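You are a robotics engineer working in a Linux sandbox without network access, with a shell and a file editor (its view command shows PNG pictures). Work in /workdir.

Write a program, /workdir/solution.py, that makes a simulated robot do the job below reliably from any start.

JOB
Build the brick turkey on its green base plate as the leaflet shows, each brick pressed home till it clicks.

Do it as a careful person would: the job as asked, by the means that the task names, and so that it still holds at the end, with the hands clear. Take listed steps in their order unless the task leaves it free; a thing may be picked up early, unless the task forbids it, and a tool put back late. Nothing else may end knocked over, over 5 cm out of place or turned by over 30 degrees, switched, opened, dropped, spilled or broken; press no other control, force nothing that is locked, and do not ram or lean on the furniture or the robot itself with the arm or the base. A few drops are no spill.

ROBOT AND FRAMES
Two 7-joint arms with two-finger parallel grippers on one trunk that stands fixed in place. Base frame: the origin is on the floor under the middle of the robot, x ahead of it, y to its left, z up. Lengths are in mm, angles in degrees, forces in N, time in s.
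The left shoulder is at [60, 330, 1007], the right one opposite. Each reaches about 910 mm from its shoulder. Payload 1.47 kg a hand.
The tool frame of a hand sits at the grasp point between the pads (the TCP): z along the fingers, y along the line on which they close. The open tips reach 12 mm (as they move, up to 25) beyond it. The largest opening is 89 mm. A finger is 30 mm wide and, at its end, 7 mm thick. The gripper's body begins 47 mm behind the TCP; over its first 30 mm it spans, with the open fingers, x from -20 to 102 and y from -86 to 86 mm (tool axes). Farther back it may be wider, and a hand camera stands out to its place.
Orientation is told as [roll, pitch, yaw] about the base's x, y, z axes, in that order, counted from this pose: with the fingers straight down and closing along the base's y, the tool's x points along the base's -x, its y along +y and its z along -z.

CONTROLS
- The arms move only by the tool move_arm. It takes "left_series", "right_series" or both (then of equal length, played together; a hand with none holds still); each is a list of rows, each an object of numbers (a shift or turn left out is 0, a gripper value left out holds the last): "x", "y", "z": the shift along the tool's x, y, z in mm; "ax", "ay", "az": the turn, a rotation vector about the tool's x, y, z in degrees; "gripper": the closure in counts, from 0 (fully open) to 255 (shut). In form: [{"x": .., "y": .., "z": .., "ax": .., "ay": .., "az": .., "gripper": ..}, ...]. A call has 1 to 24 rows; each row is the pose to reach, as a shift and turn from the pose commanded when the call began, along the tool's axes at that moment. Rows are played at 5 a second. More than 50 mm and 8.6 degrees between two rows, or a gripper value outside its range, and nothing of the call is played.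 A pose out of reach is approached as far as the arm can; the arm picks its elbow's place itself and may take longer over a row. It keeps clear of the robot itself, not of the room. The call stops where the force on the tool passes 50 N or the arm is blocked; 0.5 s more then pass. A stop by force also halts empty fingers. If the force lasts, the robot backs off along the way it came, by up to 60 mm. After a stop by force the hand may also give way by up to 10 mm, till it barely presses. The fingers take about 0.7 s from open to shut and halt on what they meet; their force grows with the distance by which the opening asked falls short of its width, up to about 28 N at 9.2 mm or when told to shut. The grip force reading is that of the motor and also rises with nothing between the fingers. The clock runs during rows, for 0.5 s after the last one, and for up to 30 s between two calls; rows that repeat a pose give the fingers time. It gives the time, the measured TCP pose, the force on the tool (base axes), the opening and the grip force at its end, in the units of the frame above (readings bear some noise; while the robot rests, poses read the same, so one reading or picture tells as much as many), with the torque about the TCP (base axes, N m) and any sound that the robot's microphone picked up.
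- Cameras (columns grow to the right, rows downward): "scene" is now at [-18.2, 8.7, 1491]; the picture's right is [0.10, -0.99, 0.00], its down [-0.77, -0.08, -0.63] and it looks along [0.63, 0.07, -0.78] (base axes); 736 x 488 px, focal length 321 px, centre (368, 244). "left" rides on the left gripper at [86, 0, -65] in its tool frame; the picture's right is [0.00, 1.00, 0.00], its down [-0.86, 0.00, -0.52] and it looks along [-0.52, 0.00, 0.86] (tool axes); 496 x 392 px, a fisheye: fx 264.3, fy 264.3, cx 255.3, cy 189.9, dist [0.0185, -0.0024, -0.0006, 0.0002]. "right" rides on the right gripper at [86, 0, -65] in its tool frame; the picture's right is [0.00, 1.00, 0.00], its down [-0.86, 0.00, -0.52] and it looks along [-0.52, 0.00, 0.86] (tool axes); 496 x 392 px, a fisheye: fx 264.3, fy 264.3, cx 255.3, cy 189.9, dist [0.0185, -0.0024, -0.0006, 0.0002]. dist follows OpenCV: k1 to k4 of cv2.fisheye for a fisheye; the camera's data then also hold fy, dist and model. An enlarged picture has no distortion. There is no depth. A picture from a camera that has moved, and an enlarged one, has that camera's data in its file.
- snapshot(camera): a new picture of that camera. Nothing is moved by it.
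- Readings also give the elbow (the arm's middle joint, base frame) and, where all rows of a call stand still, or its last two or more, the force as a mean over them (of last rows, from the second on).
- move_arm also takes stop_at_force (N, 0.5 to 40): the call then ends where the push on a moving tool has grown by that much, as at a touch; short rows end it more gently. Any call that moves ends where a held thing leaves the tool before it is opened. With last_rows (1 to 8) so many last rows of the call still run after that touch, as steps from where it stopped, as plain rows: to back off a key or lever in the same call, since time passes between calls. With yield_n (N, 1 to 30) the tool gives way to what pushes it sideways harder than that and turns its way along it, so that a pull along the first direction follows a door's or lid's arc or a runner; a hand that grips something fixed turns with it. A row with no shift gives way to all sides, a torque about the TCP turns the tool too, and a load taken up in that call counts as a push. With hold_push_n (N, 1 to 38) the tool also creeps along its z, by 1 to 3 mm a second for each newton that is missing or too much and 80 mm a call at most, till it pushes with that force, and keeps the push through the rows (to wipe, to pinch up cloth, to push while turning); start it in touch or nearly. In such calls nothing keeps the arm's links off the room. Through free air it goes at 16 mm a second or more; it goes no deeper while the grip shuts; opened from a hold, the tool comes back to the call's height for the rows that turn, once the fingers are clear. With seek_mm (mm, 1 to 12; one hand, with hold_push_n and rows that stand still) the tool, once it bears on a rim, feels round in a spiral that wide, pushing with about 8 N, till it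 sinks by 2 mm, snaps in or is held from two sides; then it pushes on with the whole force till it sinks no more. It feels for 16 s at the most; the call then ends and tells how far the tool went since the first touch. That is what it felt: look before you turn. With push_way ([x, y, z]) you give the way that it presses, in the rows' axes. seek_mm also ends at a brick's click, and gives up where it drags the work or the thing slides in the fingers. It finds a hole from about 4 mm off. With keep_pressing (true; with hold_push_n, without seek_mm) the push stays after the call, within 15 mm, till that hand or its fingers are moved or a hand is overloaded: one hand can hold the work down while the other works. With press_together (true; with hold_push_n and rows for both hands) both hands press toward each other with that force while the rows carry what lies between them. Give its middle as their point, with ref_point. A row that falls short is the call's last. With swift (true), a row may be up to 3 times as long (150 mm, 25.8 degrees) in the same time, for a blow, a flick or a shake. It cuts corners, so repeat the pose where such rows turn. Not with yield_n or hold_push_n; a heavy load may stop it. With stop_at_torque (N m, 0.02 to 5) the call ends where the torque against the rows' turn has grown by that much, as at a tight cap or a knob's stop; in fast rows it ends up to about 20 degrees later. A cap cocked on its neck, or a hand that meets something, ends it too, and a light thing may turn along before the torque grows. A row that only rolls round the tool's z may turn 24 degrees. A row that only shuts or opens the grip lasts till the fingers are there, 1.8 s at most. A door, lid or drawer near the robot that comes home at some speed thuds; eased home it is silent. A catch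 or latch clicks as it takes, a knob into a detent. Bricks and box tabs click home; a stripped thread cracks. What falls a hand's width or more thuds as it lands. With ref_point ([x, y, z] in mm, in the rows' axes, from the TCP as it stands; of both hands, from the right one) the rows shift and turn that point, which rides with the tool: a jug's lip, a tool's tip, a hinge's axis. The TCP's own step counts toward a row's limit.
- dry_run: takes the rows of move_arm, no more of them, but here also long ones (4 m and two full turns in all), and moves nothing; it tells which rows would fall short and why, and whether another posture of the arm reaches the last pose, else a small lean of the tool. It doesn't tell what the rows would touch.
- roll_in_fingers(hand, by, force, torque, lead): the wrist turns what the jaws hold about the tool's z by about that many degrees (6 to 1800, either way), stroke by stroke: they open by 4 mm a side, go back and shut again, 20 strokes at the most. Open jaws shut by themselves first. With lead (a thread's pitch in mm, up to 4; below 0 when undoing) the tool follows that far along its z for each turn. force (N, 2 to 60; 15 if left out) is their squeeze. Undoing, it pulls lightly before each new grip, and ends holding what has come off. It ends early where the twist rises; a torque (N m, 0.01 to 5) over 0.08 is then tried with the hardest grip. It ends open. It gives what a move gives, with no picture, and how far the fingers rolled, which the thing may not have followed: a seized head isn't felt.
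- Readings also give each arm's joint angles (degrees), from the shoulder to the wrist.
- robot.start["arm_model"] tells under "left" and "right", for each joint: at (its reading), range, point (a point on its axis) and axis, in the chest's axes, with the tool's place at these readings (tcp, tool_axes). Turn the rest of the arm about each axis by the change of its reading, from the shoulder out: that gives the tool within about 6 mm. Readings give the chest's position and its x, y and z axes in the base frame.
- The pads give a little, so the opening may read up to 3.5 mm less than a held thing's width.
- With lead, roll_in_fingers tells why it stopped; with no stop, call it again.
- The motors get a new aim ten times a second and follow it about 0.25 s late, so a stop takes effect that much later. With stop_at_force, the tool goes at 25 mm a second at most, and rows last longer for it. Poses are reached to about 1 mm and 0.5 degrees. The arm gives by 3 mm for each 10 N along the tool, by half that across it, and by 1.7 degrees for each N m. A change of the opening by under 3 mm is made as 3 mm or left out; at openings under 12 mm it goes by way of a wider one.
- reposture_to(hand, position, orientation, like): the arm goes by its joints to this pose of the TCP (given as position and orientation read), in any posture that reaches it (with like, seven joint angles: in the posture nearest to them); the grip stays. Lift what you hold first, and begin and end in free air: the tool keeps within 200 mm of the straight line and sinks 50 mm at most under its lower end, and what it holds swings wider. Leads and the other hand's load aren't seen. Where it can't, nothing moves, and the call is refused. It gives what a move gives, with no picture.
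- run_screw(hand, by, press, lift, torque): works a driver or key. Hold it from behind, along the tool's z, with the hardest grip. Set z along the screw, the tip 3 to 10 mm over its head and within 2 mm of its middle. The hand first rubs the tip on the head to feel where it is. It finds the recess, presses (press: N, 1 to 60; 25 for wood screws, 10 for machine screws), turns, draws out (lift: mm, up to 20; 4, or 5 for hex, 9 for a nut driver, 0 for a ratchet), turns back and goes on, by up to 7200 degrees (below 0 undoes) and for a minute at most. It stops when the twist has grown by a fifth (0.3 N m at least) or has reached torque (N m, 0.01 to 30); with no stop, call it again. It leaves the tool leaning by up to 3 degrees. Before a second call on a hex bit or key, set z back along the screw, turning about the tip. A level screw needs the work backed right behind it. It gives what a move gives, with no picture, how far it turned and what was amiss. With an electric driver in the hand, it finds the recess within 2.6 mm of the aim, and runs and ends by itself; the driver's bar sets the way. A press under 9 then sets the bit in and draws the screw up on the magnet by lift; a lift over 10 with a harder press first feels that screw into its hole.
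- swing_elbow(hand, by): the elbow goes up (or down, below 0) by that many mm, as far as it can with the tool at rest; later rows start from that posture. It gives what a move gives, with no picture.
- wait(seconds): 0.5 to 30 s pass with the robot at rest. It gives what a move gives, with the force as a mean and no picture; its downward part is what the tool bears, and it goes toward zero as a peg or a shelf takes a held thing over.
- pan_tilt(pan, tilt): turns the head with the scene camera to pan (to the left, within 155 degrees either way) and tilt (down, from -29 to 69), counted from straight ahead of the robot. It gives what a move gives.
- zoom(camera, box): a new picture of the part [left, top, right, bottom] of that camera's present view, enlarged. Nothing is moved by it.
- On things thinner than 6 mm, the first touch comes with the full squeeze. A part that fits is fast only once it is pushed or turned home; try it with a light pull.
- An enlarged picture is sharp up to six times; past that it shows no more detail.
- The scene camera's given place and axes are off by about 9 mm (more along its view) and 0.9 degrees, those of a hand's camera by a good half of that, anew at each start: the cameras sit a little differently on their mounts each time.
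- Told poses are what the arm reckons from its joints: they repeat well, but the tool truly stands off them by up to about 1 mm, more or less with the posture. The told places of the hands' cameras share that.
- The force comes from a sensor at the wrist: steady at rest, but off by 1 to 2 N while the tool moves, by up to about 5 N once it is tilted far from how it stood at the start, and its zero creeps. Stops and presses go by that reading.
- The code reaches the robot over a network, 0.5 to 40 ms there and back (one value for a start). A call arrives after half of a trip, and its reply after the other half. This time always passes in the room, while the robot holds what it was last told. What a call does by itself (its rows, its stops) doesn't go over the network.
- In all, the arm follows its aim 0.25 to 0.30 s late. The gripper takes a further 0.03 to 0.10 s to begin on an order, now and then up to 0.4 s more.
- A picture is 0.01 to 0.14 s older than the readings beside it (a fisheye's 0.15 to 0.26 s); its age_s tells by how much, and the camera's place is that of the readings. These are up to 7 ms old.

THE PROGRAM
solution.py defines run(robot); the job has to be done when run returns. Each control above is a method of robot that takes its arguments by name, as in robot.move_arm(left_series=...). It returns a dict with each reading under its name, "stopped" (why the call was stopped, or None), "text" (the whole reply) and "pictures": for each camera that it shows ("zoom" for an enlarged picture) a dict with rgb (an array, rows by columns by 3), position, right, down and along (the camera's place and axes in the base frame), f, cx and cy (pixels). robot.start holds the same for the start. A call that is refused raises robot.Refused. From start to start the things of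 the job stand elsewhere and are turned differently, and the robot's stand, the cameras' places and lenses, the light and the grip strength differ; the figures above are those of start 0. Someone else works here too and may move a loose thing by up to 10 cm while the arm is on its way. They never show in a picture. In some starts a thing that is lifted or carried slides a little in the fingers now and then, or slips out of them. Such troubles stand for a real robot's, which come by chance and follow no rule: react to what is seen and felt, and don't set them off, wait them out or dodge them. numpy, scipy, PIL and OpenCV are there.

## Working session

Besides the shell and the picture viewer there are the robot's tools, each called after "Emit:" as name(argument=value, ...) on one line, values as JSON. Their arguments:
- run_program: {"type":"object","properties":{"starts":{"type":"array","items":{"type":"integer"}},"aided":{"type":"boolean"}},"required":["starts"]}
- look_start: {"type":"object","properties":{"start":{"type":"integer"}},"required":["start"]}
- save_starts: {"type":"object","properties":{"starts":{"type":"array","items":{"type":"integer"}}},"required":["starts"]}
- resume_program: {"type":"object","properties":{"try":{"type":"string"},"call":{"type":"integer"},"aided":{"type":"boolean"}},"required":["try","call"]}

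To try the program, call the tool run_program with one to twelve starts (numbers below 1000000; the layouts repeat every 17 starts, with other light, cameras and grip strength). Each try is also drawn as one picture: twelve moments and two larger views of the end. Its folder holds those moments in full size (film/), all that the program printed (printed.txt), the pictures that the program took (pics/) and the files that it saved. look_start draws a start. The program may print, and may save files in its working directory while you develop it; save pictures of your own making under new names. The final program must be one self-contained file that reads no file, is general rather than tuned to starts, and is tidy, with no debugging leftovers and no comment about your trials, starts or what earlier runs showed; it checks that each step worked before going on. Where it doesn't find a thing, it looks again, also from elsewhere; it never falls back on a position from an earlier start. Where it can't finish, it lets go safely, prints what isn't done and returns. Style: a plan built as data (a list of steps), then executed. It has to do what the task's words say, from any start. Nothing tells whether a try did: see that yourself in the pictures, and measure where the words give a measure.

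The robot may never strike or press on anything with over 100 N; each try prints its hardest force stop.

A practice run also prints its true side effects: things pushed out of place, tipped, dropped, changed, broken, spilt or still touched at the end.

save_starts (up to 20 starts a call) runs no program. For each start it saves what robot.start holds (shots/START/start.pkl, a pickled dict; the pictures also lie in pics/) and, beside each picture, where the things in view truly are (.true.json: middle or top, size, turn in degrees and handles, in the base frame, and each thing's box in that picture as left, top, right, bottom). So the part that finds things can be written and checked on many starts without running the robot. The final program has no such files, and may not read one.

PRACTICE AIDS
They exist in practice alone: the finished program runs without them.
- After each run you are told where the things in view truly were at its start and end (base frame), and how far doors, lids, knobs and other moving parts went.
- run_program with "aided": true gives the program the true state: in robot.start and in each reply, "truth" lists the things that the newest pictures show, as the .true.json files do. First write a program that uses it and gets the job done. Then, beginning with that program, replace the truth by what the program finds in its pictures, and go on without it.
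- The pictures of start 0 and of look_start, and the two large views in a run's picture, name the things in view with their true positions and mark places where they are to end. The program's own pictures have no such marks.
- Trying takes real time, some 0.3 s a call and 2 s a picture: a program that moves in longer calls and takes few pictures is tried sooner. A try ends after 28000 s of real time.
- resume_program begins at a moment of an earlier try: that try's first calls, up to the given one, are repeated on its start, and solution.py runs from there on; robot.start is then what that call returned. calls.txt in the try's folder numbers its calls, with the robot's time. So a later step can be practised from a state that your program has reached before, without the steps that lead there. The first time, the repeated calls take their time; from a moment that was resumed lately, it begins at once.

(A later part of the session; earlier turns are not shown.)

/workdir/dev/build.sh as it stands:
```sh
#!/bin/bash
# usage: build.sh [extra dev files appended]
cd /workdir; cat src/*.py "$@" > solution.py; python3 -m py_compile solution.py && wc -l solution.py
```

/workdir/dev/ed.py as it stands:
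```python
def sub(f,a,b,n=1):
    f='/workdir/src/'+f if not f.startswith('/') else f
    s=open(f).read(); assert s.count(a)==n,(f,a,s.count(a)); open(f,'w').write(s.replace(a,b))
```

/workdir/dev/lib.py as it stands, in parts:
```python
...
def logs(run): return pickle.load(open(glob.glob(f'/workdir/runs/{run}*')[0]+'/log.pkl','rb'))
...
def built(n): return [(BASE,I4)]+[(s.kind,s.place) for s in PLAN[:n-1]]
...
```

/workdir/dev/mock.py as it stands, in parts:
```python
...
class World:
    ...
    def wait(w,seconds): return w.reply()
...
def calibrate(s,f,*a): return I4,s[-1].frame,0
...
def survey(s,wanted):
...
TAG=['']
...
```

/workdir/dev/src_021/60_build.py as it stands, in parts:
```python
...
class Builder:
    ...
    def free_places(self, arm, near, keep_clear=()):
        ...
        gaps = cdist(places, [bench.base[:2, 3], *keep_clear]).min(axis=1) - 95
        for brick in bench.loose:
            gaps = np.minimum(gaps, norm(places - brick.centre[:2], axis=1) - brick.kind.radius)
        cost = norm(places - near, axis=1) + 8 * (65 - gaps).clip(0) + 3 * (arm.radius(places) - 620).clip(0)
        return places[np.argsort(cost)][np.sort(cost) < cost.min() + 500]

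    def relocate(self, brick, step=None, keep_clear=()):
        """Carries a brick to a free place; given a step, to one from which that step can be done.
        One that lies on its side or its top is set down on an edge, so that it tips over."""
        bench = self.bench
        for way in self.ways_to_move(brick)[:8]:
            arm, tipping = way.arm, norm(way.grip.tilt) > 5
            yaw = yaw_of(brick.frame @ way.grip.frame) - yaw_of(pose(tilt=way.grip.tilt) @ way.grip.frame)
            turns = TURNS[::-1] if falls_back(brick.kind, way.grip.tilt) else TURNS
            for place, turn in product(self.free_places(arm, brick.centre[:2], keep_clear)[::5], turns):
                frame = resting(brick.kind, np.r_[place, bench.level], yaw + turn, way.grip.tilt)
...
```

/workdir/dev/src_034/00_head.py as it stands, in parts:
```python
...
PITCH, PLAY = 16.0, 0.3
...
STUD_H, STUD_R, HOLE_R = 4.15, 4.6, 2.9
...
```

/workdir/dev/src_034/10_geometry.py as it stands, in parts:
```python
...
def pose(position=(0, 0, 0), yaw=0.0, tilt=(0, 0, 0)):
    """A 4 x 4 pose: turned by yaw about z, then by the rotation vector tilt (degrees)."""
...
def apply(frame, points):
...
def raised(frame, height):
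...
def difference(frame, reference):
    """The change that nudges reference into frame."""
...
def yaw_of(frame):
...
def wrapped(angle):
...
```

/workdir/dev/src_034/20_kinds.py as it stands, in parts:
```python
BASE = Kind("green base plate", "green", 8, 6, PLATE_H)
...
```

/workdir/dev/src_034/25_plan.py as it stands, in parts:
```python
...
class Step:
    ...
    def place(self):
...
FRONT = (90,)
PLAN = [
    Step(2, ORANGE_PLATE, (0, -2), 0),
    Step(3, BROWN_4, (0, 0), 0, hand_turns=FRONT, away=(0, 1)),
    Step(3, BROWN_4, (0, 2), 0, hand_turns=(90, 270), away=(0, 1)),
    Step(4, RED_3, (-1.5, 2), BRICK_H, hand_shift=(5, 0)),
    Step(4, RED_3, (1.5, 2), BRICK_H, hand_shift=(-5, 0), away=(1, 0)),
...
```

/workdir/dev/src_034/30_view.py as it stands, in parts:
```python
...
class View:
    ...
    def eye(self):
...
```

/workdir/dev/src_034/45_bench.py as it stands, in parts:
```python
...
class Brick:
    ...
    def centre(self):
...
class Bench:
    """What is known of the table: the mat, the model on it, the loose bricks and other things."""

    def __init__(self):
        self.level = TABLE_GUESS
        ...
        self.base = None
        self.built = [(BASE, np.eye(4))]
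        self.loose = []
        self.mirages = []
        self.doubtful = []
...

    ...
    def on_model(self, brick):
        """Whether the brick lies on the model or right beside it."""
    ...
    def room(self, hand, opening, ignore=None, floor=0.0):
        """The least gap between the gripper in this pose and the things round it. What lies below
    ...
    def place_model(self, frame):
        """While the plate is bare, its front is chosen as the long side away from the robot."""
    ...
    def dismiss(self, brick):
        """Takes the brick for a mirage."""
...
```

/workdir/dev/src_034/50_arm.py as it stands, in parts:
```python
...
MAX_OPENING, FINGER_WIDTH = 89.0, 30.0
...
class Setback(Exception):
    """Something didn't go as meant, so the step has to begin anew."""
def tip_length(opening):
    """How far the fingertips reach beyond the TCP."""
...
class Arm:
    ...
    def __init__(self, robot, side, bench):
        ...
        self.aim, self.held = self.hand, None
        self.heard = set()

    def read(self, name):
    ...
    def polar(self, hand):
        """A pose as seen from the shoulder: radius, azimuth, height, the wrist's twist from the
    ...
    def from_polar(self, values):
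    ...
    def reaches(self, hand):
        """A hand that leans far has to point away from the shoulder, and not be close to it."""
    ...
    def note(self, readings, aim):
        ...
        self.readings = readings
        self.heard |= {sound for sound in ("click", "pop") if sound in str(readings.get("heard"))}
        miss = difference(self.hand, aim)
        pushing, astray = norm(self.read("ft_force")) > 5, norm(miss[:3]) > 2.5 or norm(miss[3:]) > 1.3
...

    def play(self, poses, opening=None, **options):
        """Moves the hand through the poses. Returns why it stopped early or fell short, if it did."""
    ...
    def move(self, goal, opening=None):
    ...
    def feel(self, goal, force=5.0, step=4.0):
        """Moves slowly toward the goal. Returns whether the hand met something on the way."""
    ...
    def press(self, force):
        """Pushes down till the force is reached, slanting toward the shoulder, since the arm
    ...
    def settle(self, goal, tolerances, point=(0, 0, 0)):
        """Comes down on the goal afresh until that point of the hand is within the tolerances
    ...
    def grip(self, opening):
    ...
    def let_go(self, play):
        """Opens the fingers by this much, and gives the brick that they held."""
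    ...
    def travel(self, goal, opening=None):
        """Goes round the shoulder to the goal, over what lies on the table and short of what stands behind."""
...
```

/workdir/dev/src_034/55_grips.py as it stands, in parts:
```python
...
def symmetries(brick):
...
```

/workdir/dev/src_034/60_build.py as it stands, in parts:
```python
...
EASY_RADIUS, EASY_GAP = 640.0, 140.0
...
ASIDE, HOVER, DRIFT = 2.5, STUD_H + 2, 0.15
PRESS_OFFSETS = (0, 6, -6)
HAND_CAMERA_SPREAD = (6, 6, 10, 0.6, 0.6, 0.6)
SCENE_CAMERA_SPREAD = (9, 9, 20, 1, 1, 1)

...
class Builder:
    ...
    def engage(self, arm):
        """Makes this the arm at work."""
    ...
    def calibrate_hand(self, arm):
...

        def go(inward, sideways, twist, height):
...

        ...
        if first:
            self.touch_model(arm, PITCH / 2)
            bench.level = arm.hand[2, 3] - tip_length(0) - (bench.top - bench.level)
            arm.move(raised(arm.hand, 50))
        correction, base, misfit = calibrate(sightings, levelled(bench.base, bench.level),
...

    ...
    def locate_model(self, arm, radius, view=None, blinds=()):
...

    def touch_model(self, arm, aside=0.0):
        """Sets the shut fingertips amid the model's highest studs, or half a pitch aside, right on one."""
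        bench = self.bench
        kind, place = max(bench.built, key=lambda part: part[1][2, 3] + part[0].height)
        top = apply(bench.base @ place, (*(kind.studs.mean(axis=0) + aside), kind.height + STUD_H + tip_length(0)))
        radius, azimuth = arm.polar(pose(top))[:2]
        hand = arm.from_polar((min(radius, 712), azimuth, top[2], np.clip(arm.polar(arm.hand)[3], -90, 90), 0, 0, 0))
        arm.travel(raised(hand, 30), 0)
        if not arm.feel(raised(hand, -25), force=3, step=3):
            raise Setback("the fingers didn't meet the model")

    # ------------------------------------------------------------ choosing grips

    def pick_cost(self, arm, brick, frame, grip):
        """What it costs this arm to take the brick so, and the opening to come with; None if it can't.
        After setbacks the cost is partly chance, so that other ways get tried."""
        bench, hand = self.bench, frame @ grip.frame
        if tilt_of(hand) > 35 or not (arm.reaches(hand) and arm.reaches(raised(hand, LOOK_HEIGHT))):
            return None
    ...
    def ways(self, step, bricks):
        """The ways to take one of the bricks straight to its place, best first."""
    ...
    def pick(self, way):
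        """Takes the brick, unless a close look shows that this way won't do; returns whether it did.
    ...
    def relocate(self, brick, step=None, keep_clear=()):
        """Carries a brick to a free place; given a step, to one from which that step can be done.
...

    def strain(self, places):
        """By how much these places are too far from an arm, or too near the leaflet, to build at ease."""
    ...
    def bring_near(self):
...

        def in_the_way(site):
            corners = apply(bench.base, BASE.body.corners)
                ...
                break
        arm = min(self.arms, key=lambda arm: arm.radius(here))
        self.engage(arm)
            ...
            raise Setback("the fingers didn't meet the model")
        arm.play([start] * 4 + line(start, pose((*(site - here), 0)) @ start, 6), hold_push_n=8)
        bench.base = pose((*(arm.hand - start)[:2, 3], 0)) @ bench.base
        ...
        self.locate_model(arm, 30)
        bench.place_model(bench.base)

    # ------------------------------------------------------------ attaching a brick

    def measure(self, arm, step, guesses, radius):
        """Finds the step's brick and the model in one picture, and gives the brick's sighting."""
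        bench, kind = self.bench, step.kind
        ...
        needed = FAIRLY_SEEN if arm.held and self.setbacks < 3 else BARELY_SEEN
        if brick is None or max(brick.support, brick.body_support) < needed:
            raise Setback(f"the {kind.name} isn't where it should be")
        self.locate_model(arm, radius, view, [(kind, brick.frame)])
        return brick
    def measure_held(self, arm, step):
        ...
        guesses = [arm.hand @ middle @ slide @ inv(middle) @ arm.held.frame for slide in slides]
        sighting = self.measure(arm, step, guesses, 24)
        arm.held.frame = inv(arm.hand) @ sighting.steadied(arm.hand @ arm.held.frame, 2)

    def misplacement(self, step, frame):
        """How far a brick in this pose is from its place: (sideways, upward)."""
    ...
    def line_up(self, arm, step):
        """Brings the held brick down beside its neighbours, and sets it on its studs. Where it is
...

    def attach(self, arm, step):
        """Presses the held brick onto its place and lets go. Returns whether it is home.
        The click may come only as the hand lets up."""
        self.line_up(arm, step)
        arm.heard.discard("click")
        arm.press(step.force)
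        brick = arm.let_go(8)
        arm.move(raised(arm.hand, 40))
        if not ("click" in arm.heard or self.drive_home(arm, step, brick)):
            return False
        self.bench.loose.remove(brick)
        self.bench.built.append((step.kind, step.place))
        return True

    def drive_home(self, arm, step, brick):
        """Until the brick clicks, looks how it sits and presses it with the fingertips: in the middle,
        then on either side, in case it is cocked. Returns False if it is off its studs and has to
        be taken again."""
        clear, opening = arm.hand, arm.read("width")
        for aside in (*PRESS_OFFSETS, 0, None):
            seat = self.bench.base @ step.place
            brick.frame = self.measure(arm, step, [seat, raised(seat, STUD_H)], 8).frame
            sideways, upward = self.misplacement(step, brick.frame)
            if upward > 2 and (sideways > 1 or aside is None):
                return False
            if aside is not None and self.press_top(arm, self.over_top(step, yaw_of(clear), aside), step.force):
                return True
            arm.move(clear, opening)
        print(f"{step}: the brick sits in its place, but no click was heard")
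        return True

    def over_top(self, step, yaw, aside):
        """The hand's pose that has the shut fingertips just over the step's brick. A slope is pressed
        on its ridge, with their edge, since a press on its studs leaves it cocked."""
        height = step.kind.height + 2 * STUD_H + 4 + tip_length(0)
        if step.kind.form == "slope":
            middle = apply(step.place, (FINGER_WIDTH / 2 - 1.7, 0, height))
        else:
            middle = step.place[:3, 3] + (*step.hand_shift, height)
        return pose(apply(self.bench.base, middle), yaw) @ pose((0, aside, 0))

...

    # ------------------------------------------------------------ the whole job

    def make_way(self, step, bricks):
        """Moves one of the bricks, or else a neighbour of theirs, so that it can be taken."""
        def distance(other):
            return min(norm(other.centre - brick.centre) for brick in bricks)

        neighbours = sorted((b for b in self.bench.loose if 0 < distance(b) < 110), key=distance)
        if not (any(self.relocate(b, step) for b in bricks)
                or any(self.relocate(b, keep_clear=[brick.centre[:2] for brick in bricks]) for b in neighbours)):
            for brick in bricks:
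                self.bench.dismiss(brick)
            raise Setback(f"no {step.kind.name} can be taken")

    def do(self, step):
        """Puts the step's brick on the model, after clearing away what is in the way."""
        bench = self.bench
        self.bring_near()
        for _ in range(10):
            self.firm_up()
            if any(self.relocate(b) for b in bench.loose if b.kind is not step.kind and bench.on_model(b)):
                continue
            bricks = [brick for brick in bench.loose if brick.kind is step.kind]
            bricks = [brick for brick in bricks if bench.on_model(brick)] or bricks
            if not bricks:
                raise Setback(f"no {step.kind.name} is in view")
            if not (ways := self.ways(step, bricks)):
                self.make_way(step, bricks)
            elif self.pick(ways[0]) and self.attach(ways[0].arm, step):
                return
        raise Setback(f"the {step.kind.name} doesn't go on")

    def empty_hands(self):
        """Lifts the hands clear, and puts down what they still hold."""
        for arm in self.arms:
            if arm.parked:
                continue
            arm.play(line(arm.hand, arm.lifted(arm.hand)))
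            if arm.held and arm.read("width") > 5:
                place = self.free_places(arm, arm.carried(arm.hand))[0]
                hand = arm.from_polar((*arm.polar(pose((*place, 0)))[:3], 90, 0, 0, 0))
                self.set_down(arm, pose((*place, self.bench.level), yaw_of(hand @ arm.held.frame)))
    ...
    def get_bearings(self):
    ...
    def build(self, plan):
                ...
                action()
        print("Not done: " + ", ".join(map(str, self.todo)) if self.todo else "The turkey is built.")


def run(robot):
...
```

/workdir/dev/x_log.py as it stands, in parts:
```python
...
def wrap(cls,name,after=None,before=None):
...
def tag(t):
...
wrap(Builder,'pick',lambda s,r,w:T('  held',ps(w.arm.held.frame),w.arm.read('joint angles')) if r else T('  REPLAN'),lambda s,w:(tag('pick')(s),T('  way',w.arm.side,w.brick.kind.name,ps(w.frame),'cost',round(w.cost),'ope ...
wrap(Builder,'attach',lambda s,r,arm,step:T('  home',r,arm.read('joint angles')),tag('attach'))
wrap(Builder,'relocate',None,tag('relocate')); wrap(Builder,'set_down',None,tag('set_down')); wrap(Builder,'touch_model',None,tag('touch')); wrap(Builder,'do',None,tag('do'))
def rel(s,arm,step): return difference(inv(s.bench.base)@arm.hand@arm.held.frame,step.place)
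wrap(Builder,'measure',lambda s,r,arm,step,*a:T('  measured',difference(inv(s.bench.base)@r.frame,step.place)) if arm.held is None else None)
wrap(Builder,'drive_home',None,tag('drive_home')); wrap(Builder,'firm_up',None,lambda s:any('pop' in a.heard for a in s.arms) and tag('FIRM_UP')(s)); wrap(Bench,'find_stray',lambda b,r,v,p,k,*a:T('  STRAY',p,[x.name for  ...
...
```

```bash
cd /workdir; cd dev && cat > e.py <<'E'
from ed import sub
sub('45_bench.py','''        self.built = [(BASE, np.eye(4))]
''','''        self.built = [(BASE, np.eye(4))]
        self.home = 0
''')
sub('45_bench.py','''    """What is known of the table: the mat, the model on it, the loose bricks and other things."""
''','''    """What is known of the table: the mat, the model on it, the loose bricks and other things.
    home counts the bricks that were heard to click, less those that were heard to pop loose."""
''')
sub('50_arm.py','''        self.heard = set()
''','')
sub('50_arm.py','''        self.heard |= {sound for sound in ("click", "pop") if sound in str(readings.get("heard"))}
''','''        sounds = str(readings.get("heard"))
        self.bench.home += sounds.count("click") - sounds.count("pop")
''')
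f='60_build.py'
sub(f,'''            self.touch_model(arm, PITCH / 2)
            bench.level = arm.hand[2, 3] - tip_length(0) - (bench.top - bench.level)
''','''            bench.level = bench.base[2, 3] + self.touch_model(arm, PITCH / 2)
''')
s=open('/workdir/src/'+f).read()
def between(a,b,new):
    s=open('/workdir/src/'+f).read(); i=s.index(a); j=s.index(b,i); open('/workdir/src/'+f,'w').write(s[:i]+new+s[j:])
between('    def touch_model(','    # ------------------------------------------------------------ choosing','''    def touch_model(self, arm, aside=0.0):
        """Sets the shut fingertips amid the studs in the middle of the model, in front of its tail, or half
        a pitch aside, right on one. Gives how much higher than expected they met it."""
        bench = self.bench
        height = max(place[2, 3] + kind.height for kind, place in bench.built if place[1, 3] < PITCH)
        hand = bench.base @ pose((aside, aside, height + STUD_H + tip_length(0)), *FRONT)
        if len(bench.built) > 1:
            hand = hand @ pose((-PITCH / 2, 0, 0))
        else:
            radius, azimuth, height = arm.polar(hand)[:3]
            twist = np.clip(arm.polar(arm.hand)[3], -90, 90)
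            hand = arm.from_polar((min(radius, 712), azimuth, height, twist, 0, 0, 0))
        arm.travel(raised(hand, 30), 0)
        if not arm.feel(raised(hand, -25), force=3, step=3):
            raise Setback("the fingers didn't meet the model")
        return arm.hand[2, 3] - hand[2, 3]

''')
between('    def strain(','        def in_the_way','''    def strain(self, sites, arms, place):
        """By how much the model at these sites would be too near the leaflet, or that place on it too far
        from one of the arms, to build at ease."""
        offset = (self.bench.base @ place - self.bench.base)[:2, 3]
        gaps = cdist(sites, self.bench.clutter[:, :2]).min(axis=1, initial=np.inf)
        radii = np.max([arm.radius(sites + offset) for arm in arms], axis=0)
        return np.maximum(radii - EASY_RADIUS, EASY_GAP - gaps).clip(0)

    def bring_near(self, arms, place, least_gain):
        """Slides the model over the mat to where these arms work at ease at that place on it, clearing
        its way first. Returns False if too little would be gained."""
        bench = self.bench
        here, sites = bench.base[:2, 3], bench.places(70, 12)
        strains = self.strain(sites, arms, place)
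        if self.strain(here[None], arms, place)[0] < strains.min() + least_gain:
            return False
        sites = sites[strains < strains.min() + 5]

''')
between('        arm = min(self.arms, key=lambda arm: arm.radius(here))','        arm.play([start]','''        arm = min(self.arms, key=lambda arm: arm.radius([here, site]).max())
        self.engage(arm)
        if abs(self.touch_model(arm)) > STUD_H + 2.5:
            raise Setback("the fingers didn't meet the model")
        start = arm.hand
''')
sub(f,'''        bench.place_model(bench.base)
''','''        bench.place_model(bench.base)
        return True
''')
sub(f,'''        """Finds the step's brick and the model in one picture, and gives the brick's sighting."""''',
'''        """Finds the step's brick and the model in one picture. Gives the brick's sighting, or None."""''')
sub(f,'''< needed:
            raise Setback(f"the {kind.name} isn't where it should be")
''','''< needed:
            return None
''')
sub(f,'''        sighting = self.measure(arm, step, guesses, 24)
''','''        if (sighting := self.measure(arm, step, guesses, 24)) is None:
            raise Setback(f"the {step.kind.name} isn't seen between the fingers")
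''')
between('    def attach(','    def over_top(','''    def attach(self, arm, step):
        """Presses the held brick onto its place and lets go."""
        self.line_up(arm, step)
        arm.press(step.force)
        arm.let_go(8)
        arm.move(raised(arm.hand, 40))

    # ------------------------------------------------------------ pressing bricks home

    def in_place(self, step, brick):
        """Whether the brick seems to sit in the step's place."""
        changes = [difference(frame, self.bench.base @ step.place) for frame in symmetries(brick)]
        return any(norm(change[:3]) < 9 and norm(change[3:]) < 12 for change in changes)

    def drive_home(self, step, brick):
        """Until the brick has clicked, looks how it sits and presses it with the fingertips: in the middle,
        then on either side, in case it is cocked. Returns False if it is off its studs and has to be
        taken again; one that is on them would lift the model."""
        bench = self.bench
        for aside in (*PRESS_OFFSETS, 0, None):
            if bench.home > len(self.done):
                break
            if (presser := self.presser(step, brick)) is None:
                raise Setback(f"no hand can press the {step.kind.name}")
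            arm, turn = presser
            arm.travel(raised(self.over_top(step, turn, 0), 20), LOOK_OPENING)
            seat = bench.base @ step.place
            if (sighting := self.measure(arm, step, [seat, raised(seat, STUD_H)], 8)) is None:
                bench.loose.remove(brick)
                raise Setback(f"the {step.kind.name} isn't where it was put")
            brick.frame = sighting.frame
            sideways, upward = self.misplacement(step, brick.frame)
            if upward > 2 and (sideways > 1 or aside is None):
                return False
            if aside is not None:
                self.press_top(arm, self.over_top(step, turn, aside), step.force)
        return True

''')
sub(f,'def over_top(self, step, yaw, aside):','def over_top(self, step, turn, aside):')
between('        return pose(apply(self.bench.base, middle), yaw)','    # ------------------------------------------------------------ the whole job','''        return pose(apply(self.bench.base, middle), yaw_of(self.bench.base) + turn) @ pose((0, aside, 0))

    def presser(self, step, brick=None):
        """Engages an arm that can press on the step's brick, and gives it with its hand's turn over the
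        plate; None if the brick's top is covered or out of reach."""
        def effort(option):
            arm, turn = option
            return arm.parked, abs(wrapped(yaw_of(self.bench.base) + turn - yaw_of(arm.hand)))

        for arm, turn in sorted(product(self.arms, step.hand_turns), key=effort):
            tips = self.over_top(step, turn, 0)
            if arm.reaches(tips) and self.bench.room(raised(tips, -5), 0, brick) > 0:
                self.engage(arm)
                return arm, turn
        return None

    @staticmethod
    def press_top(arm, tips, force):
        """Presses with the shut fingertips on what lies just under that pose."""
        arm.travel(raised(tips, 20))
        arm.grip(0)
        arm.move(tips)
        arm.settle(tips, (0.7, 2))
        arm.feel(raised(tips, -18), force=3, step=2)
        arm.press(force)
        arm.move(raised(tips, 20))

    def firm_up(self):
        """While a built brick hasn't clicked, or has popped loose, presses all over the model."""
        for aside, step in product(PRESS_OFFSETS, reversed(self.done)):
            if self.bench.home < len(self.done) and (presser := self.presser(step)):
                arm, turn = presser
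                self.press_top(arm, self.over_top(step, turn, aside), step.force)

''')
between('    def make_way(','    def empty_hands(','''    def make_way(self, step, bricks):
        """Moves one of the bricks, the model or a neighbour of the bricks, so that one of them can be
        taken to its place."""
        def distance(other):
            return min(norm(other.centre - brick.centre) for brick in bricks)

        places = [brick.centre[:2] for brick in bricks]
        nearest = min(self.arms, key=lambda arm: arm.radius(places).min())
        neighbours = sorted((b for b in self.bench.loose if 0 < distance(b) < 110), key=distance)
        if not (any(self.relocate(b, step) for b in bricks) or self.bring_near([nearest], step.place, 45)
                or any(self.relocate(b, keep_clear=places) for b in neighbours)):
            for brick in bricks:
                self.bench.dismiss(brick)
            raise Setback(f"no {step.kind.name} can be taken")

    def do(self, step):
        """Puts the step's brick on the model, after clearing away what is in the way."""
        bench = self.bench
        for _ in range(12):
            bricks = [brick for brick in bench.loose if brick.kind is step.kind]
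            for brick in bricks:
                if self.in_place(step, brick) and self.drive_home(step, brick):
                    bench.loose.remove(brick)
                    bench.built.append((step.kind, step.place))
                    return
            if not bricks:
                raise Setback(f"no {step.kind.name} is in view")
            if not self.done and self.bring_near(self.arms, np.eye(4), 18):
                continue
            if any(self.relocate(b) for b in bench.loose if b.kind is not step.kind and bench.on_model(b)):
                continue
            bricks = [brick for brick in bricks if bench.on_model(brick)] or bricks
            if not (ways := self.ways(step, bricks)):
                self.make_way(step, bricks)
            elif self.pick(ways[0]):
                self.attach(ways[0].arm, step)
        raise Setback(f"the {step.kind.name} doesn't go on")

''')
sub(f,'''        print("Not done: " + ", ".join(map(str, self.todo)) if self.todo else "The turkey is built.")
''','''        left = [str(step) for step in self.todo]
        if (loose := len(self.done) - self.bench.home) > 0:
            left.append(f"pressing {loose} of the bricks home")
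        print("Not done: " + ", ".join(left) if left else "The turkey is built.")
''')
sub(f,'''PRESS_OFFSETS = (0, 6, -6)
''','''PRESS_OFFSETS = (0, 6, -6)
LOOK_OPENING = 45.0
''')
E
PYTHONPATH=. python3 e.py; cd ..; grep -n "heard" src/*.py dev/x_*.py dev/mock.py | cut -c1-220; cat dev/mock.py | cut -c1-260
```

```text
src/45_bench.py:29:    home counts the bricks that were heard to click, less those that were heard to pop loose."""
src/50_arm.py:112:        sounds = str(readings.get("heard"))
dev/x_exp.py:9:        F=a.read('ft_force'); out.append(f"{a.hand[2,3]:.1f}/{F[2]:.0f}"+(f"*{a.readings.get('heard')}*" if a.readings.get('heard') else ''))
dev/x_log.py:16:            if k!='move_arm' and r.get('heard'): T('   HEARD in',k,r['heard'])
dev/x_log.py:56:wrap(Builder,'drive_home',None,tag('drive_home')); wrap(Builder,'firm_up',None,lambda s:any('pop' in a.heard for a in s.arms) and tag('FIRM_UP')(s)); wrap(Bench,'find_stray',lambda b,r,v,p,k,*a:T('  STRAY
dev/x_log.py:58:wrap(Arm,'press',lambda arm,r,f:T('  PRESSED',STATE['step'],'grip' if arm.held else 'tips','click','click' in arm.heard,rel(STATE['b'],arm,STATE['step']) if arm.held else ''))
dev/mock.py:80:                    heard=None
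dev/mock.py:83:                        if norm(o[:2])<1.4 and o[2]<3.3: k.on=1; b.built.append((st.kind,st.place)); heard='click'; k.kind=k.kind
dev/mock.py:84:                    if V: print('   stop',TAG[0],t,heard or '')
dev/mock.py:85:                    return w.reply('force',heard=heard)
# kinematic mock: perfect vision, simple contact. usage: mock.py start[:seed] ...
from lib import *
import time,traceback,copy
ENV=pickle.load(open('/workdir/dev/env.pkl','rb')); V=int(os.environ.get('V',0))
class World:
    Refused=RuntimeError
    def __init__(w,s,seed):
        e=ENV[s]; w.start=Fake(s).start; w.r={k:copy.deepcopy(v) for k,v in w.start.items() if k!='pictures'}
        w.rng=np.random.default_rng(seed); w.seed=seed
        b=w.b=Bench(); b.mat,b.clutter,b.level=e['mat'],e['clutter'],748.0
        b.base=e['things'][0][1].copy(); b.place_model(b.base); b.loose=[Brick(KN[n],f.copy()) for n,f in e['things'][1:]]
        for k in b.loose:
            if seed: k.frame=k.frame@pose(yaw=w.rng.uniform(0,360))
            ins=b.inside_mat(k.centre); k.frame[2,3]=748 if ins>-4 else 740
            g=np.array([b.inside_mat(k.centre+d)-b.inside_mat(k.centre-d) for d in np.eye(3)]); g/=norm(g)+1e-9
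            if ins<=-4:
                for t in range(0,40):
                    f=pose(tilt=np.cross(g,UP)*t)@pose(yaw=yaw_of(k.frame)); f[:3,3]=k.frame[:3,3]; f[2,3]+=740-apply(f,k.kind.hull)[:,2].min()
                    if all(p[2]>747.8 or b.inside_mat(p)<0 for p in apply(f,k.kind.surface)): k.frame=f; break
        if seed%2:
            for k in w.rng.choice(b.loose,2,replace=False):
                if b.inside_mat(k.centre)>0: k.frame=resting(k.kind,np.r_[k.centre[:2],748],w.rng.uniform(0,360),TUMBLED[4+w.rng.integers(9)] if k.kind.height>10 else (0,0,0))
        w.held={}; w.notes=Counter(); w.clock=0; w.n=0
    def hand(w,s):
        f=pose(w.r[s+'_position']); f[:3,:3]=Rotation.from_euler('xyz',w.r[s+'_orientation'],degrees=True).as_matrix(); return f
    def put(w,s,f):
        w.r[s+'_position']=f[:3,3].tolist(); w.r[s+'_orientation']=Rotation.from_matrix(f[:3,:3]).as_euler('xyz',degrees=True).tolist()
        a=w.arms[s]; w.r[s+'_joint angles']=[0,0,0,0,0,0,a.sign*a.polar(f)[3]]
        if s in w.held: w.held[s][0].frame=f@w.held[s][1]
    def touching(w,s,f,force):
        b=w.b; op=w.r[s+'_width']
        if f[2,3]>1000: return None
        if s in w.held:
            k,rel=w.held[s]; fr=f@rel; c=apply(fr,k.kind.hull)
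            if c[:,2].min()<748-0.2 and b.inside_mat(fr[:3,3])>0 or c[:,2].min()<739.5: return 'brick on floor'
            if len(b.built)<=len(PLAN):
                o=(inv(b.base@PLAN[len(b.built)-1].place)@fr)[:3,3]
                if norm(o[:2])<1.4 and o[2]<(0.1 if force>12 else 3.1): return 'seat'
            pts=apply(fr,k.kind.surface)
            for kk,ff in [(x.kind,x.frame) for x in b.loose]+b.model_blinds():
                if norm(ff[:3,3]-fr[:3,3])<120 and kk.body.distance(apply(inv(ff),pts)).min()<-0.4: return 'brick hits '+kk.name
        if b.room_below(f,op)<0: return 'floor'
        if b.room(f,op)<-0.3: return 'things'
        if b.room_to_clutter(f,op)<0: return 'clutter'
    def reply(w,stopped=None,**k): w.n+=1; return dict(copy.deepcopy(w.r),stopped=stopped,**k)
    def move_arm(w,left_series=None,right_series=None,stop_at_force=None,hold_push_n=None):
        s='left' if left_series else 'right'; rows=left_series or right_series; f0=cur=w.hand(s); assert len(rows)<=24; b=w.b
        prev=np.zeros(6); w.clock+=.5+.2*len(rows)
        for r in rows:
            c=np.array([r[k] for k in ('x','y','z','ax','ay','az')]); d=difference(nudged(I4,c),nudged(I4,prev)); prev=c
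            if norm(d[:3])>50 or norm(d[3:])>8.6: w.notes['ROW TOO LONG']+=1
            goal=f0@TOOL_AXES@nudged(I4,c)@TOOL_AXES
            if w.arms[s].slack(goal)<0: w.notes['out of reach '+TAG[0]]+=1; V and print('   OUT',s,w.arms[s].polar(goal).round(),w.arms[s].slack(goal))
            if abs(w.arms[s].polar(goal)[3])>172: w.notes['twist '+TAG[0]]+=1
            if 'gripper' in r:
                op=89*(1-r['gripper']/255); old=w.r[s+'_width']
                if s in w.held:
                    if op>old+1:
                        k=w.held.pop(s)[0]; w.r[s+'_width']=op
                        if k.kind is not None and not getattr(k,'on',0):
                            t=tilt_of(k.frame)
                            if t>3 and not b.on_model(k):
                                c=k.corners; pv=c[c[:,2].argmin()]; d=k.centre-pv; d[2]=0; axs=np.cross(UP,k.frame[:3,2]); axs/=norm(axs); sg=np.sign(np.cross(UP,d)@axs)
                                tt=(np.ceil(t/90) if sg>0 else np.floor(t/90))*90; k.frame=nudged(k.frame,np.r_[0,0,0,axs*(tt-t)])
                                ax=np.argmax(abs(k.frame[2,:3])); v=k.frame[:3,ax]*np.sign(k.frame[2,ax]); rv=np.cross(v,UP); rv=rv/norm(rv)*np.degrees(np.arcsin(min(1,norm(rv)))) if norm(rv)>1e-6 else rv
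                                k.frame=nudged(k.frame,np.r_[0,0,0,rv]); k.frame[2,3]+=748-k.corners[:,2].min(); w.notes['tipped']+=1
                            b.loose.append(k)
                else:
                    w.r[s+'_width']=op
                    for k in b.loose:
                        p=apply(inv(cur),apply(k.frame,k.kind.surface)); p=p[(abs(p[:,0])<15)&(p[:,2]>-tip_length(30)+1)&(abs(p[:,1])<old/2+1)]
                        if len(p) and np.ptp(p[:,1])>op and op<old:
                            k.frame=cur@pose((0,-(p[:,1].max()+p[:,1].min())/2,0))@inv(cur)@k.frame
                            b.loose.remove(k); w.held[s]=(k,inv(cur)@k.frame); w.r[s+'_width']=np.ptp(p[:,1]); break
            if hold_push_n:
                b.base=pose((*(goal-cur)[:2,3],0))@b.base; cur=goal; w.put(s,cur); continue
            for f in line(cur,goal,0.5 if stop_at_force else 15):
                t=w.touching(s,f,stop_at_force or 0)
                if t and stop_at_force and f[2,3]<cur[2,3]:
                    heard=None
                    if stop_at_force>12 and s in w.held:
                        k=w.held[s][0]; st=PLAN[len(b.built)-1]; o=(inv(b.base@st.place)@k.frame)[:3,3]
                        if norm(o[:2])<1.4 and o[2]<3.3: k.on=1; b.built.append((st.kind,st.place)); heard='click'; k.kind=k.kind
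                    if V: print('   stop',TAG[0],t,heard or '')
                    return w.reply('force',heard=heard)
                if t and not stop_at_force and t not in('seat',) and not (f[2,3]>cur[2,3]+.1 and TAG[0] in('attach','pick','set_down','calib','near')): w.notes[f'HIT {t} in {TAG[0]}']+=1; V and print('   HIT',t,f[:3,3].round(1),w.r[s+'_width'],b.room_below(f,w
                cur=f; w.put(s,cur)
        return w.reply()
    def wait(w,seconds): return w.reply()
class Seen:
    def __init__(s,f): s.frame=f; s.support=s.body_support=1
    def steadied(s,*a): return s.frame
def spot(view,parts,guesses,radius,spread,blinds=()):
    if parts[0][0] is BASE: fs=[W.b.base@pose(yaw=t) for t in ((0,180) if len(parts)==1 else (0,))]
    else: fs=[f for k in W.b.loose+[h[0] for h in W.held.values()] if k.kind is parts[0][0] for f in symmetries(k)]
    fs=[f for f in fs if norm((f-guesses[0])[:2,3])<radius+3]
    return Seen(min(fs,key=lambda f:norm(difference(f,guesses[0]))).copy()) if fs else None
def calibrate(s,f,*a): return I4,s[-1].frame,0
Arm.look=lambda s,p:None
import lib; lib.spot=spot; lib.calibrate=calibrate
def survey(s,wanted):
    for a in s.arms: a.park()
    b=s.bench; b.mat,b.clutter,b.level=W.b.mat,W.b.clutter,748.; b.place_model(W.b.base.copy()); W.b.base=b.base.copy()
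    b.loose=[Brick(k.kind,k.frame.copy()) for k in W.b.loose]; W.notes['survey']+=1
    return Seen(b.base.copy())
Builder.survey=survey
TAG=['']
def tagged(name,t):
    f=getattr(Builder,name)
    def g(s,*a,**k):
        old=TAG[0]; TAG[0]=t
        if V: print(t,[str(x) if isinstance(x,Step) else x.kind.name if isinstance(x,Brick) else (x.arm.side,x.brick.kind.name,round(x.cost),x.arm.polar(x.frame@x.grip.frame).round().tolist()) for x in a if isinstance(x,(Step,Brick,Way))])
        if t=='set_down': W.notes[t]+=1
        if t=='near': k0=W.b.base.copy()
        try: return f(s,*a,**k)
        finally:
            TAG[0]=old
            if t=='near':
                if len(W.b.built)==1: W.b.base=s.bench.base.copy()
                if norm((k0-W.b.base)[:3,3])>1: W.notes['drag']+=int(norm((k0-W.b.base)[:3,3]))
    setattr(Builder,name,g)
for n,t in (('pick','pick'),('attach','attach'),('set_down','set_down'),('bring_near','near'),('calibrate_hand','calib'),('survey','survey')): tagged(n,t)
for a in sys.argv[1:] or map(str,ENV):
    s,seed=(map(int,(a+':0').split(':')[:2])); W=World(s,seed); B=Builder(W); W.arms={x.side:x for x in B.arms}; t=time.time()
    print(a,end=' ')
    try: B.build(PLAN)
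    except Exception: print(traceback.format_exc()[-500:])
    print('    ',len(W.b.built)-1,dict(W.notes),'clock',round(W.clock),'cpu',round(time.time()-t),flush=True)
```

```bash
cd /workdir/dev && cat > e.py <<'E'
from ed import sub
f='60_build.py'
sub(f,'''            bricks = [brick for brick in bench.loose if brick.kind is step.kind]
            for brick in bricks:
                if self.in_place(step, brick) and self.drive_home(step, brick):
                    bench.loose.remove(brick)
                    bench.built.append((step.kind, step.place))
                    return
            if not bricks:
                raise Setback(f"no {step.kind.name} is in view")
            if not self.done and self.bring_near(self.arms, np.eye(4), 18):
                continue
            if any(self.relocate(b) for b in bench.loose if b.kind is not step.kind and bench.on_model(b)):
                continue
            bricks = [brick for brick in bricks if bench.on_model(brick)] or bricks
''','''            for brick in bench.loose:
                if self.in_place(step, brick) and self.drive_home(step, brick):
                    bench.loose.remove(brick)
                    bench.built.append((step.kind, step.place))
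                    return
            if not self.done:
                self.bring_near(self.arms, np.eye(4), 18)
            if any(self.relocate(b) for b in bench.loose if b.kind is not step.kind and bench.on_model(b)):
                continue
            bricks = [brick for brick in bench.loose if brick.kind is step.kind]
            bricks = [brick for brick in bricks if bench.on_model(brick)] or bricks
            if not bricks:
                raise Setback(f"no {step.kind.name} is in view")
''')
sub(f,'''        """Whether the brick seems to sit in the step's place."""
''','''        """Whether this is the step's brick, and seems to sit in its place."""
''')
sub(f,'''        return any(norm(change[:3]) < 9 and norm(change[3:]) < 12 for change in changes)
''','''        return brick.kind is step.kind and any(norm(c[:3]) < 9 and norm(c[3:]) < 12 for c in changes)
''')
m='/workdir/dev/mock.py'
sub(m,'''if norm(o[:2])<1.4 and o[2]<3.3: k.on=1;''','''if norm(o[:2])<1.4 and o[2]<3.3 and w.rng.random()>=NOCLICK: k.on=1;''')
sub(m,'''                    if V: print('   stop',TAG[0],t,heard or '')
''','''                    if stop_at_force>12 and s not in w.held and len(b.built)<=len(PLAN):
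                        st=PLAN[len(b.built)-1]; w.notes['tips '+s]+=1
                        for k in b.loose:
                            if k.kind is st.kind and norm((inv(b.base@st.place)@k.frame)[:3,3])<4 and w.rng.random()<0.7: b.loose.remove(k); b.built.append((st.kind,st.place)); heard='click'; break
                    if V: print('   stop',TAG[0],t,heard or '')
''')
sub(m,"V=int(os.environ.get('V',0))","V=int(os.environ.get('V',0)); NOCLICK=float(os.environ.get('NOCLICK',0)); SHIFT=eval(os.environ.get('SHIFT','None'))")
sub(m,'''    print(a,end=' ')
''','''    print(a,end=' ')
    if SHIFT:
        def do(step,do=B.do):
            if step is PLAN[SHIFT[0]] and not hasattr(W,'sh'): W.sh=1; W.b.base=pose((*SHIFT[1:3],748),yaw_of(W.b.base)); B.bench.base=W.b.base.copy()
            do(step)
        B.do=do
''')
x='/workdir/dev/x_log.py'
sub(x,"wrap(Builder,'attach',lambda s,r,arm,step:T('  home',r,arm.read('joint angles')),tag('attach'))","wrap(Builder,'attach',None,tag('attach')); wrap(Builder,'bring_near',lambda s,r,*a:r and T('  DRAGGED',[x.side for x in a[0]],ps(s.bench.base)))")
sub(x,"wrap(Builder,'drive_home',None,tag('drive_home')); wrap(Builder,'firm_up',None,lambda s:any('pop' in a.heard for a in s.arms) and tag('FIRM_UP')(s));","wrap(Builder,'drive_home',lambda s,r,*a:T('  home',r,s.bench.home,len(s.done)+1),lambda s,st,b:(STATE.update(step=st,b=s),tag('drive_home')(s))); wrap(Builder,'firm_up',None,lambda s:s.bench.home<len(s.done) and tag('FIRM_UP')(s));")
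sub(x,"'click','click' in arm.heard,","'click','click' in str(arm.readings.get('heard')),")
sub(x,"if arm.held is None else None)","if arm.held is None and r else None)")
E
PYTHONPATH=. python3 e.py; cd ..; (NOCLICK=0.6 python3 dev/mock.py 15 0 5 11 2>&1 | tail -12) & (for s in "(9,625,-25)" "(9,640,-30)" "(11,700,-60)"; do SHIFT="$s" NOCLICK=0.3 python3 dev/mock.py 15 2>&1 | tail -4; done); wait
```

```text
15 The turkey is built.
     15 {'twist ': 1, 'survey': 3, 'set_down': 7, 'drag': 128, 'tips left': 8, 'tips right': 2} clock 597 cpu 14
15 The turkey is built.
     15 {'twist ': 1, 'survey': 3, 'set_down': 7, 'drag': 128, 'tips left': 8, 'tips right': 2} clock 597 cpu 14
15 The turkey is built.
     15 {'twist ': 1, 'survey': 3, 'set_down': 7, 'drag': 128, 'tips left': 9, 'tips right': 6} clock 656 cpu 15
0 The turkey is built.
     15 {'twist ': 1, 'survey': 3, 'set_down': 2, 'drag': 69, 'tips left': 10, 'tips right': 5} clock 581 cpu 11
5 The turkey is built.
     15 {'survey': 3, 'tips left': 10, 'tips right': 5} clock 527 cpu 8
11 The turkey is built.
     15 {'twist ': 1, 'survey': 3, 'set_down': 1, 'drag': 91, 'tips left': 10, 'tips right': 5} clock 542 cpu 9
15 The turkey is built.
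     15 {'twist ': 1, 'survey': 3, 'set_down': 9, 'drag': 128, 'tips left': 7, 'tips right': 3} clock 682 cpu 19
```

```bash
cd /workdir; V=1 SHIFT="(9,640,-30)" python3 dev/mock.py 15 2>&1 | grep -v "stop\|^near \[\]" | tail -22 | cut -c1-170; python3 - <<'E'
import subprocess
print(subprocess.run("git -C /workdir status 2>&1 | head -1; grep -n 'TWIST_LIMIT' /workdir/src/*.py",shell=True,capture_output=True,text=True).stdout)
E
```

```text
pick [('left', 'yellow 2x4 brick', 83, [590.0, 8.0, 780.0, -29.0, 0.0, 0.0, 0.0])]
attach ['step 7 (yellow 2x4 brick)']
pick [('left', 'yellow sloped brick', 43, [526.0, 15.0, 780.0, 56.0, 0.0, 0.0, 0.0])]
set_down []
pick [('right', 'yellow sloped brick', 462, [705.0, 38.0, 780.0, 33.0, 0.0, 0.0, 0.0])]
attach ['step 7 (yellow sloped brick)']
pick [('left', 'yellow sloped brick', 367, [704.0, -5.0, 780.0, 27.0, -0.0, -0.0, -0.0])]
attach ['step 7 (yellow sloped brick)']
pick [('left', 'red 2x2 brick', 132, [720.0, 14.0, 776.0, -6.0, -12.0, -13.0, -0.0])]
set_down []
pick [('left', 'red 2x2 brick', 102, [613.0, 8.0, 780.0, 89.0, 0.0, 0.0, 0.0])]
attach ['step 8 (red 2x2 brick)']
pick [('left', 'yellow 2x3 plate', 669, [739.0, 7.0, 775.0, 49.0, 9.0, -6.0, 0.0])]
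set_down []
pick [('left', 'yellow 2x3 plate', 196, [618.0, 7.0, 775.0, 139.0, 0.0, -0.0, 0.0])]
attach ['step 9 (yellow 2x3 plate)']
pick [('left', 'brown 2x2 brick', 3, [692.0, -10.0, 780.0, 100.0, 0.0, 0.0, 0.0])]
attach ['step 10 (brown 2x2 brick)']
pick [('left', 'black round brick', 43, [622.0, -10.0, 780.0, 98.0, 0.0, 0.0, 0.0])]
attach ['step 11 (black round brick)']
The turkey is built.
     15 {'twist ': 1, 'survey': 3, 'set_down': 7, 'drag': 128} clock 495 cpu 13
/workdir/src/50_arm.py:7:TWIST_LIMIT = 162.0
/workdir/src/50_arm.py:106:        return slack > 3 and twist < TWIST_LIMIT and (tilt_of(hand) < 35 or twist < 45 and slack < 330)
```

```bash
cd /workdir; cat dev/mkresume.py; cat dev/x_resume.py | cut -c1-200; sed -n '262,280p;320,340p' runs/034_start100/calls.txt | tr '\n' '|'
```

```text
# mkresume.py RUN CALL 'code' -> dev/x_resume.py ; code runs with b (Builder), arm, step
from lib import *
L=logs(sys.argv[1]); n=int(sys.argv[2]); last=[l for l in L if l['n']<=n+2][-1]
corr={l['side']:l['corr'].tolist() for l in L}
open('/workdir/dev/x_resume.py','w').write(f'''

def _run(robot):
    robot.start.update(robot.wait(seconds=0.5))
    robot.start['pictures']={{c: robot.snapshot(camera=c)['pictures'][c] for c in ('scene','left','right')}}
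    b=Builder(robot); bench=b.bench; corr={corr}
    for a in b.arms:
        if a.side in corr: a.correction,a.calibrated=np.array(corr[a.side]),True
        a.parked=a.side!={last['side']!r}
    arm=[a for a in b.arms if not a.parked][0]
    bench.base=np.array({last['base'].tolist()}); bench.level=bench.base[2,3]
    bench.built+=[(s.kind,s.place) for s in PLAN[:{last['nbuilt']-1}]]; b.todo=PLAN[{last['nbuilt']-1}:]; b.done=PLAN[:{last['nbuilt']-1}]; b.scene_correction=np.eye(4); step=b.todo[0] if b.todo else None
    bench.mat=np.array([[450,-400],[730,-400],[730,400],[450,400]],np.float32); STATE.update(step=step,b=b)
'''+''.join('    '+l+'\n' for l in sys.argv[3].split('\n')))


def _run(robot):
    robot.start.update(robot.wait(seconds=0.5))
    robot.start['pictures']={c: robot.snapshot(camera=c)['pictures'][c] for c in ('scene','left','right')}
    b=Builder(robot); bench=b.bench; corr={'right': [[0.9998775988785508, -0.01408777631476535, -0.006806013471120826, 0.5834057824580052], [0.014120123237950833, 0.9998891267192174, 0.004728254268325
    for a in b.arms:
        if a.side in corr: a.correction,a.calibrated=np.array(corr[a.side]),True
        a.parked=a.side!='left'
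    arm=[a for a in b.arms if not a.parked][0]
    bench.base=np.array([[0.5036814067294043, -0.8638894061650528, 0.0003666481725626403, 582.0802557996165], [0.8638893054778561, 0.5036815301245444, 0.00042905988713375526, -49.3808750838786], [-0.0
    bench.built+=[(s.kind,s.place) for s in PLAN[:0]]; b.todo=PLAN[0:]; b.done=PLAN[:0]; b.scene_correction=np.eye(4); step=b.todo[0] if b.todo else None
    bench.mat=np.array([[450,-400],[730,-400],[730,400],[450,400]],np.float32); STATE.update(step=step,b=b)
    globals()["PRESS_OFFSETS"]=(6,-6); brick=Brick(step.kind,bench.base@step.place); bench.loose.append(brick); print(b.drive_home(arm,step,brick)); arm.move(raised(arm.hand,6),39); b.measure(arm,step
262 421.8 s move_arm|263 423.1 s move_arm|264 427.0 s move_arm|265 428.0 s wait|266 428.0 s zoom|267 429.5 s move_arm|268 430.4 s move_arm|269 431.6 s move_arm|270 436.1 s move_arm|271 437.4 s move_arm|272 438.9 s move_arm|273 458.3 s move_arm|274 459.3 s wait|275 459.4 s zoom|276 461.1 s move_arm|277 463.6 s move_arm|278 464.5 s move_arm|279 465.5 s move_arm|280 466.8 s move_arm|320 562.1 s move_arm|321 566.8 s move_arm|322 568.1 s move_arm|323 569.6 s move_arm|324 570.6 s wait|325 570.6 s zoom|326 572.5 s move_arm|327 573.7 s move_arm|328 574.9 s move_arm|329 575.6 s move_arm|330 576.6 s move_arm|331 577.5 s move_arm|332 578.4 s move_arm|333 579.1 s move_arm|334 581.6 s move_arm|335 585.7 s move_arm|336 586.5 s move_arm|337 587.2 s move_arm|338 591.8 s move_arm|339 593.5 s move_arm|340 594.7 s reposture_to|
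```

```bash
cd /workdir; cat > dev/mkresume2.py <<'E'
# mkresume2.py LOGRUN NDONE 'code' -> dev/x_resume.py : resume any run of the same start with NDONE bricks built, then build the rest
from lib import *
L=logs(sys.argv[1]); n=int(sys.argv[2]); corr={l['side']:l['corr'].tolist() for l in L}
open('/workdir/dev/x_resume.py','w').write(f'''

def _run(robot):
    robot.start.update(robot.wait(seconds=0.5))
    robot.start['pictures']={{c: robot.snapshot(camera=c)['pictures'][c] for c in ('scene','left','right')}}
    b=Builder(robot); bench=b.bench; corr={corr}
    for a in b.arms:
        if a.side in corr: a.correction,a.calibrated=np.array(corr[a.side]),True
    bench.level={L[-1]['base'][2,3]}; bench.built+=[(s.kind,s.place) for s in PLAN[:{n}]]; b.todo=PLAN[{n}:]; b.done=PLAN[:{n}]; bench.home={n}; b.scene_correction=np.eye(4)
    STATE.update(step=b.todo[0],b=b); b.empty_hands(); b.survey([]); arm=b.arms[0]
    arm.travel(arm.from_polar((*(arm.polar(bench.base)[:2]-(50,0)),bench.top+95,0,0,0,0)),MAX_OPENING); b.locate_model(arm,30); known=bench.base
    b.scene_correction=calibrate([b.survey([])],known,[0.1]*6,SCENE_CAMERA_SPREAD)[0]; b.get_bearings()
    {sys.argv[3] if len(sys.argv)>3 else ''}
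    b.build(b.todo[:{os.environ.get('STEPS',99)}]) if False else b.build(list(b.todo))
''')
E
cd dev; python3 mkresume2.py 035_start100 9; cd ..; dev/build.sh dev/x_log.py dev/x_resume.py
```

```text
1832 solution.py
```

Emit:
resume_program(try="034_start100", call=272)

```text
start 100: the program ran to its end; ended at 722 s after 182 calls; force stops 0; side effects: none; picture: runs/036_start100/film.png
truly, at the start (base frame, mm): green base plate middle [729.0, 89.0, 753.0], turned -20.0 degrees; orange two-by-four building plate middle [607.0, 299.0, 753.0], turned -15.0 degrees; brown two-by-four brick middle [589.0, 8.0, 760.0], turned 151.0 degrees; brown two-by-four brick middle [660.0, -266.0, 760.0], turned -175.0 degrees; red two-by-three brick middle [665.0, -198.0, 760.0], turned 89.0 degrees; red two-by-three brick middle [688.0, 298.0, 760.0], turned 77.0 degrees; brown two-by-four brick middle [701.0, -45.0, 760.0], turned -106.0 degrees; orange two-by-four brick middle [579.0, -180.0, 760.0], turned -84.0 degrees; orange two-by-four brick middle [809.0, 336.0, 760.0], turned 41.0 degrees; yellow two-by-four brick middle [644.0, 411.0, 760.0], turned 159.0 degrees; yellow two-by-two sloped brick middle [562.0, 73.0, 760.0], turned -158.0 degrees; yellow two-by-two sloped brick middle [568.0, 468.0, 760.0], turned -109.0 degrees; red two-by-two brick middle [765.0, 490.0, 756.0], turned -174.0 degrees; yellow two-by-three building plate middle [795.0, 430.0, 753.0], turned 146.0 degrees; brown two-by-two brick middle [741.0, 206.0, 760.0], turned 90.0 degrees; black round brick middle [673.0, 226.0, 760.0], turned -92.0 degrees
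truly, at the end (base frame, mm): green base plate middle [619.0, 5.0, 753.0], turned -17.0 degrees; orange two-by-four building plate middle [628.0, 35.0, 760.0], turned -17.0 degrees; brown two-by-four brick middle [619.0, 5.0, 766.0], turned 163.0 degrees; brown two-by-four brick middle [619.0, 5.0, 785.0], turned 163.0 degrees; red two-by-three brick middle [586.0, -19.0, 785.0], turned 163.0 degrees; red two-by-three brick middle [632.0, -33.0, 785.0], turned -17.0 degrees; brown two-by-four brick middle [609.0, -26.0, 766.0], turned 163.0 degrees; orange two-by-four brick middle [640.0, -35.0, 805.0], turned -17.0 degrees; orange two-by-four brick middle [578.0, -16.0, 804.0], turned -17.0 degrees; yellow two-by-four brick middle [609.0, -26.0, 824.0], turned 163.0 degrees; yellow two-by-two sloped brick middle [563.0, -12.0, 824.0], turned 163.0 degrees; yellow two-by-two sloped brick middle [655.0, -40.0, 824.0], turned -17.0 degrees; red two-by-two brick middle [619.0, 5.0, 805.0], turned -107.0 degrees; yellow two-by-three building plate middle [621.0, 12.0, 817.0], turned 73.0 degrees; brown two-by-two brick middle [619.0, 5.0, 830.0], turned 73.0 degrees; black round brick middle [619.0, 5.0, 849.0], turned -107.0 degrees
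[492 #40] step 7 (yellow sloped brick): the yellow sloped brick met something on its way down
The turkey is built.
```

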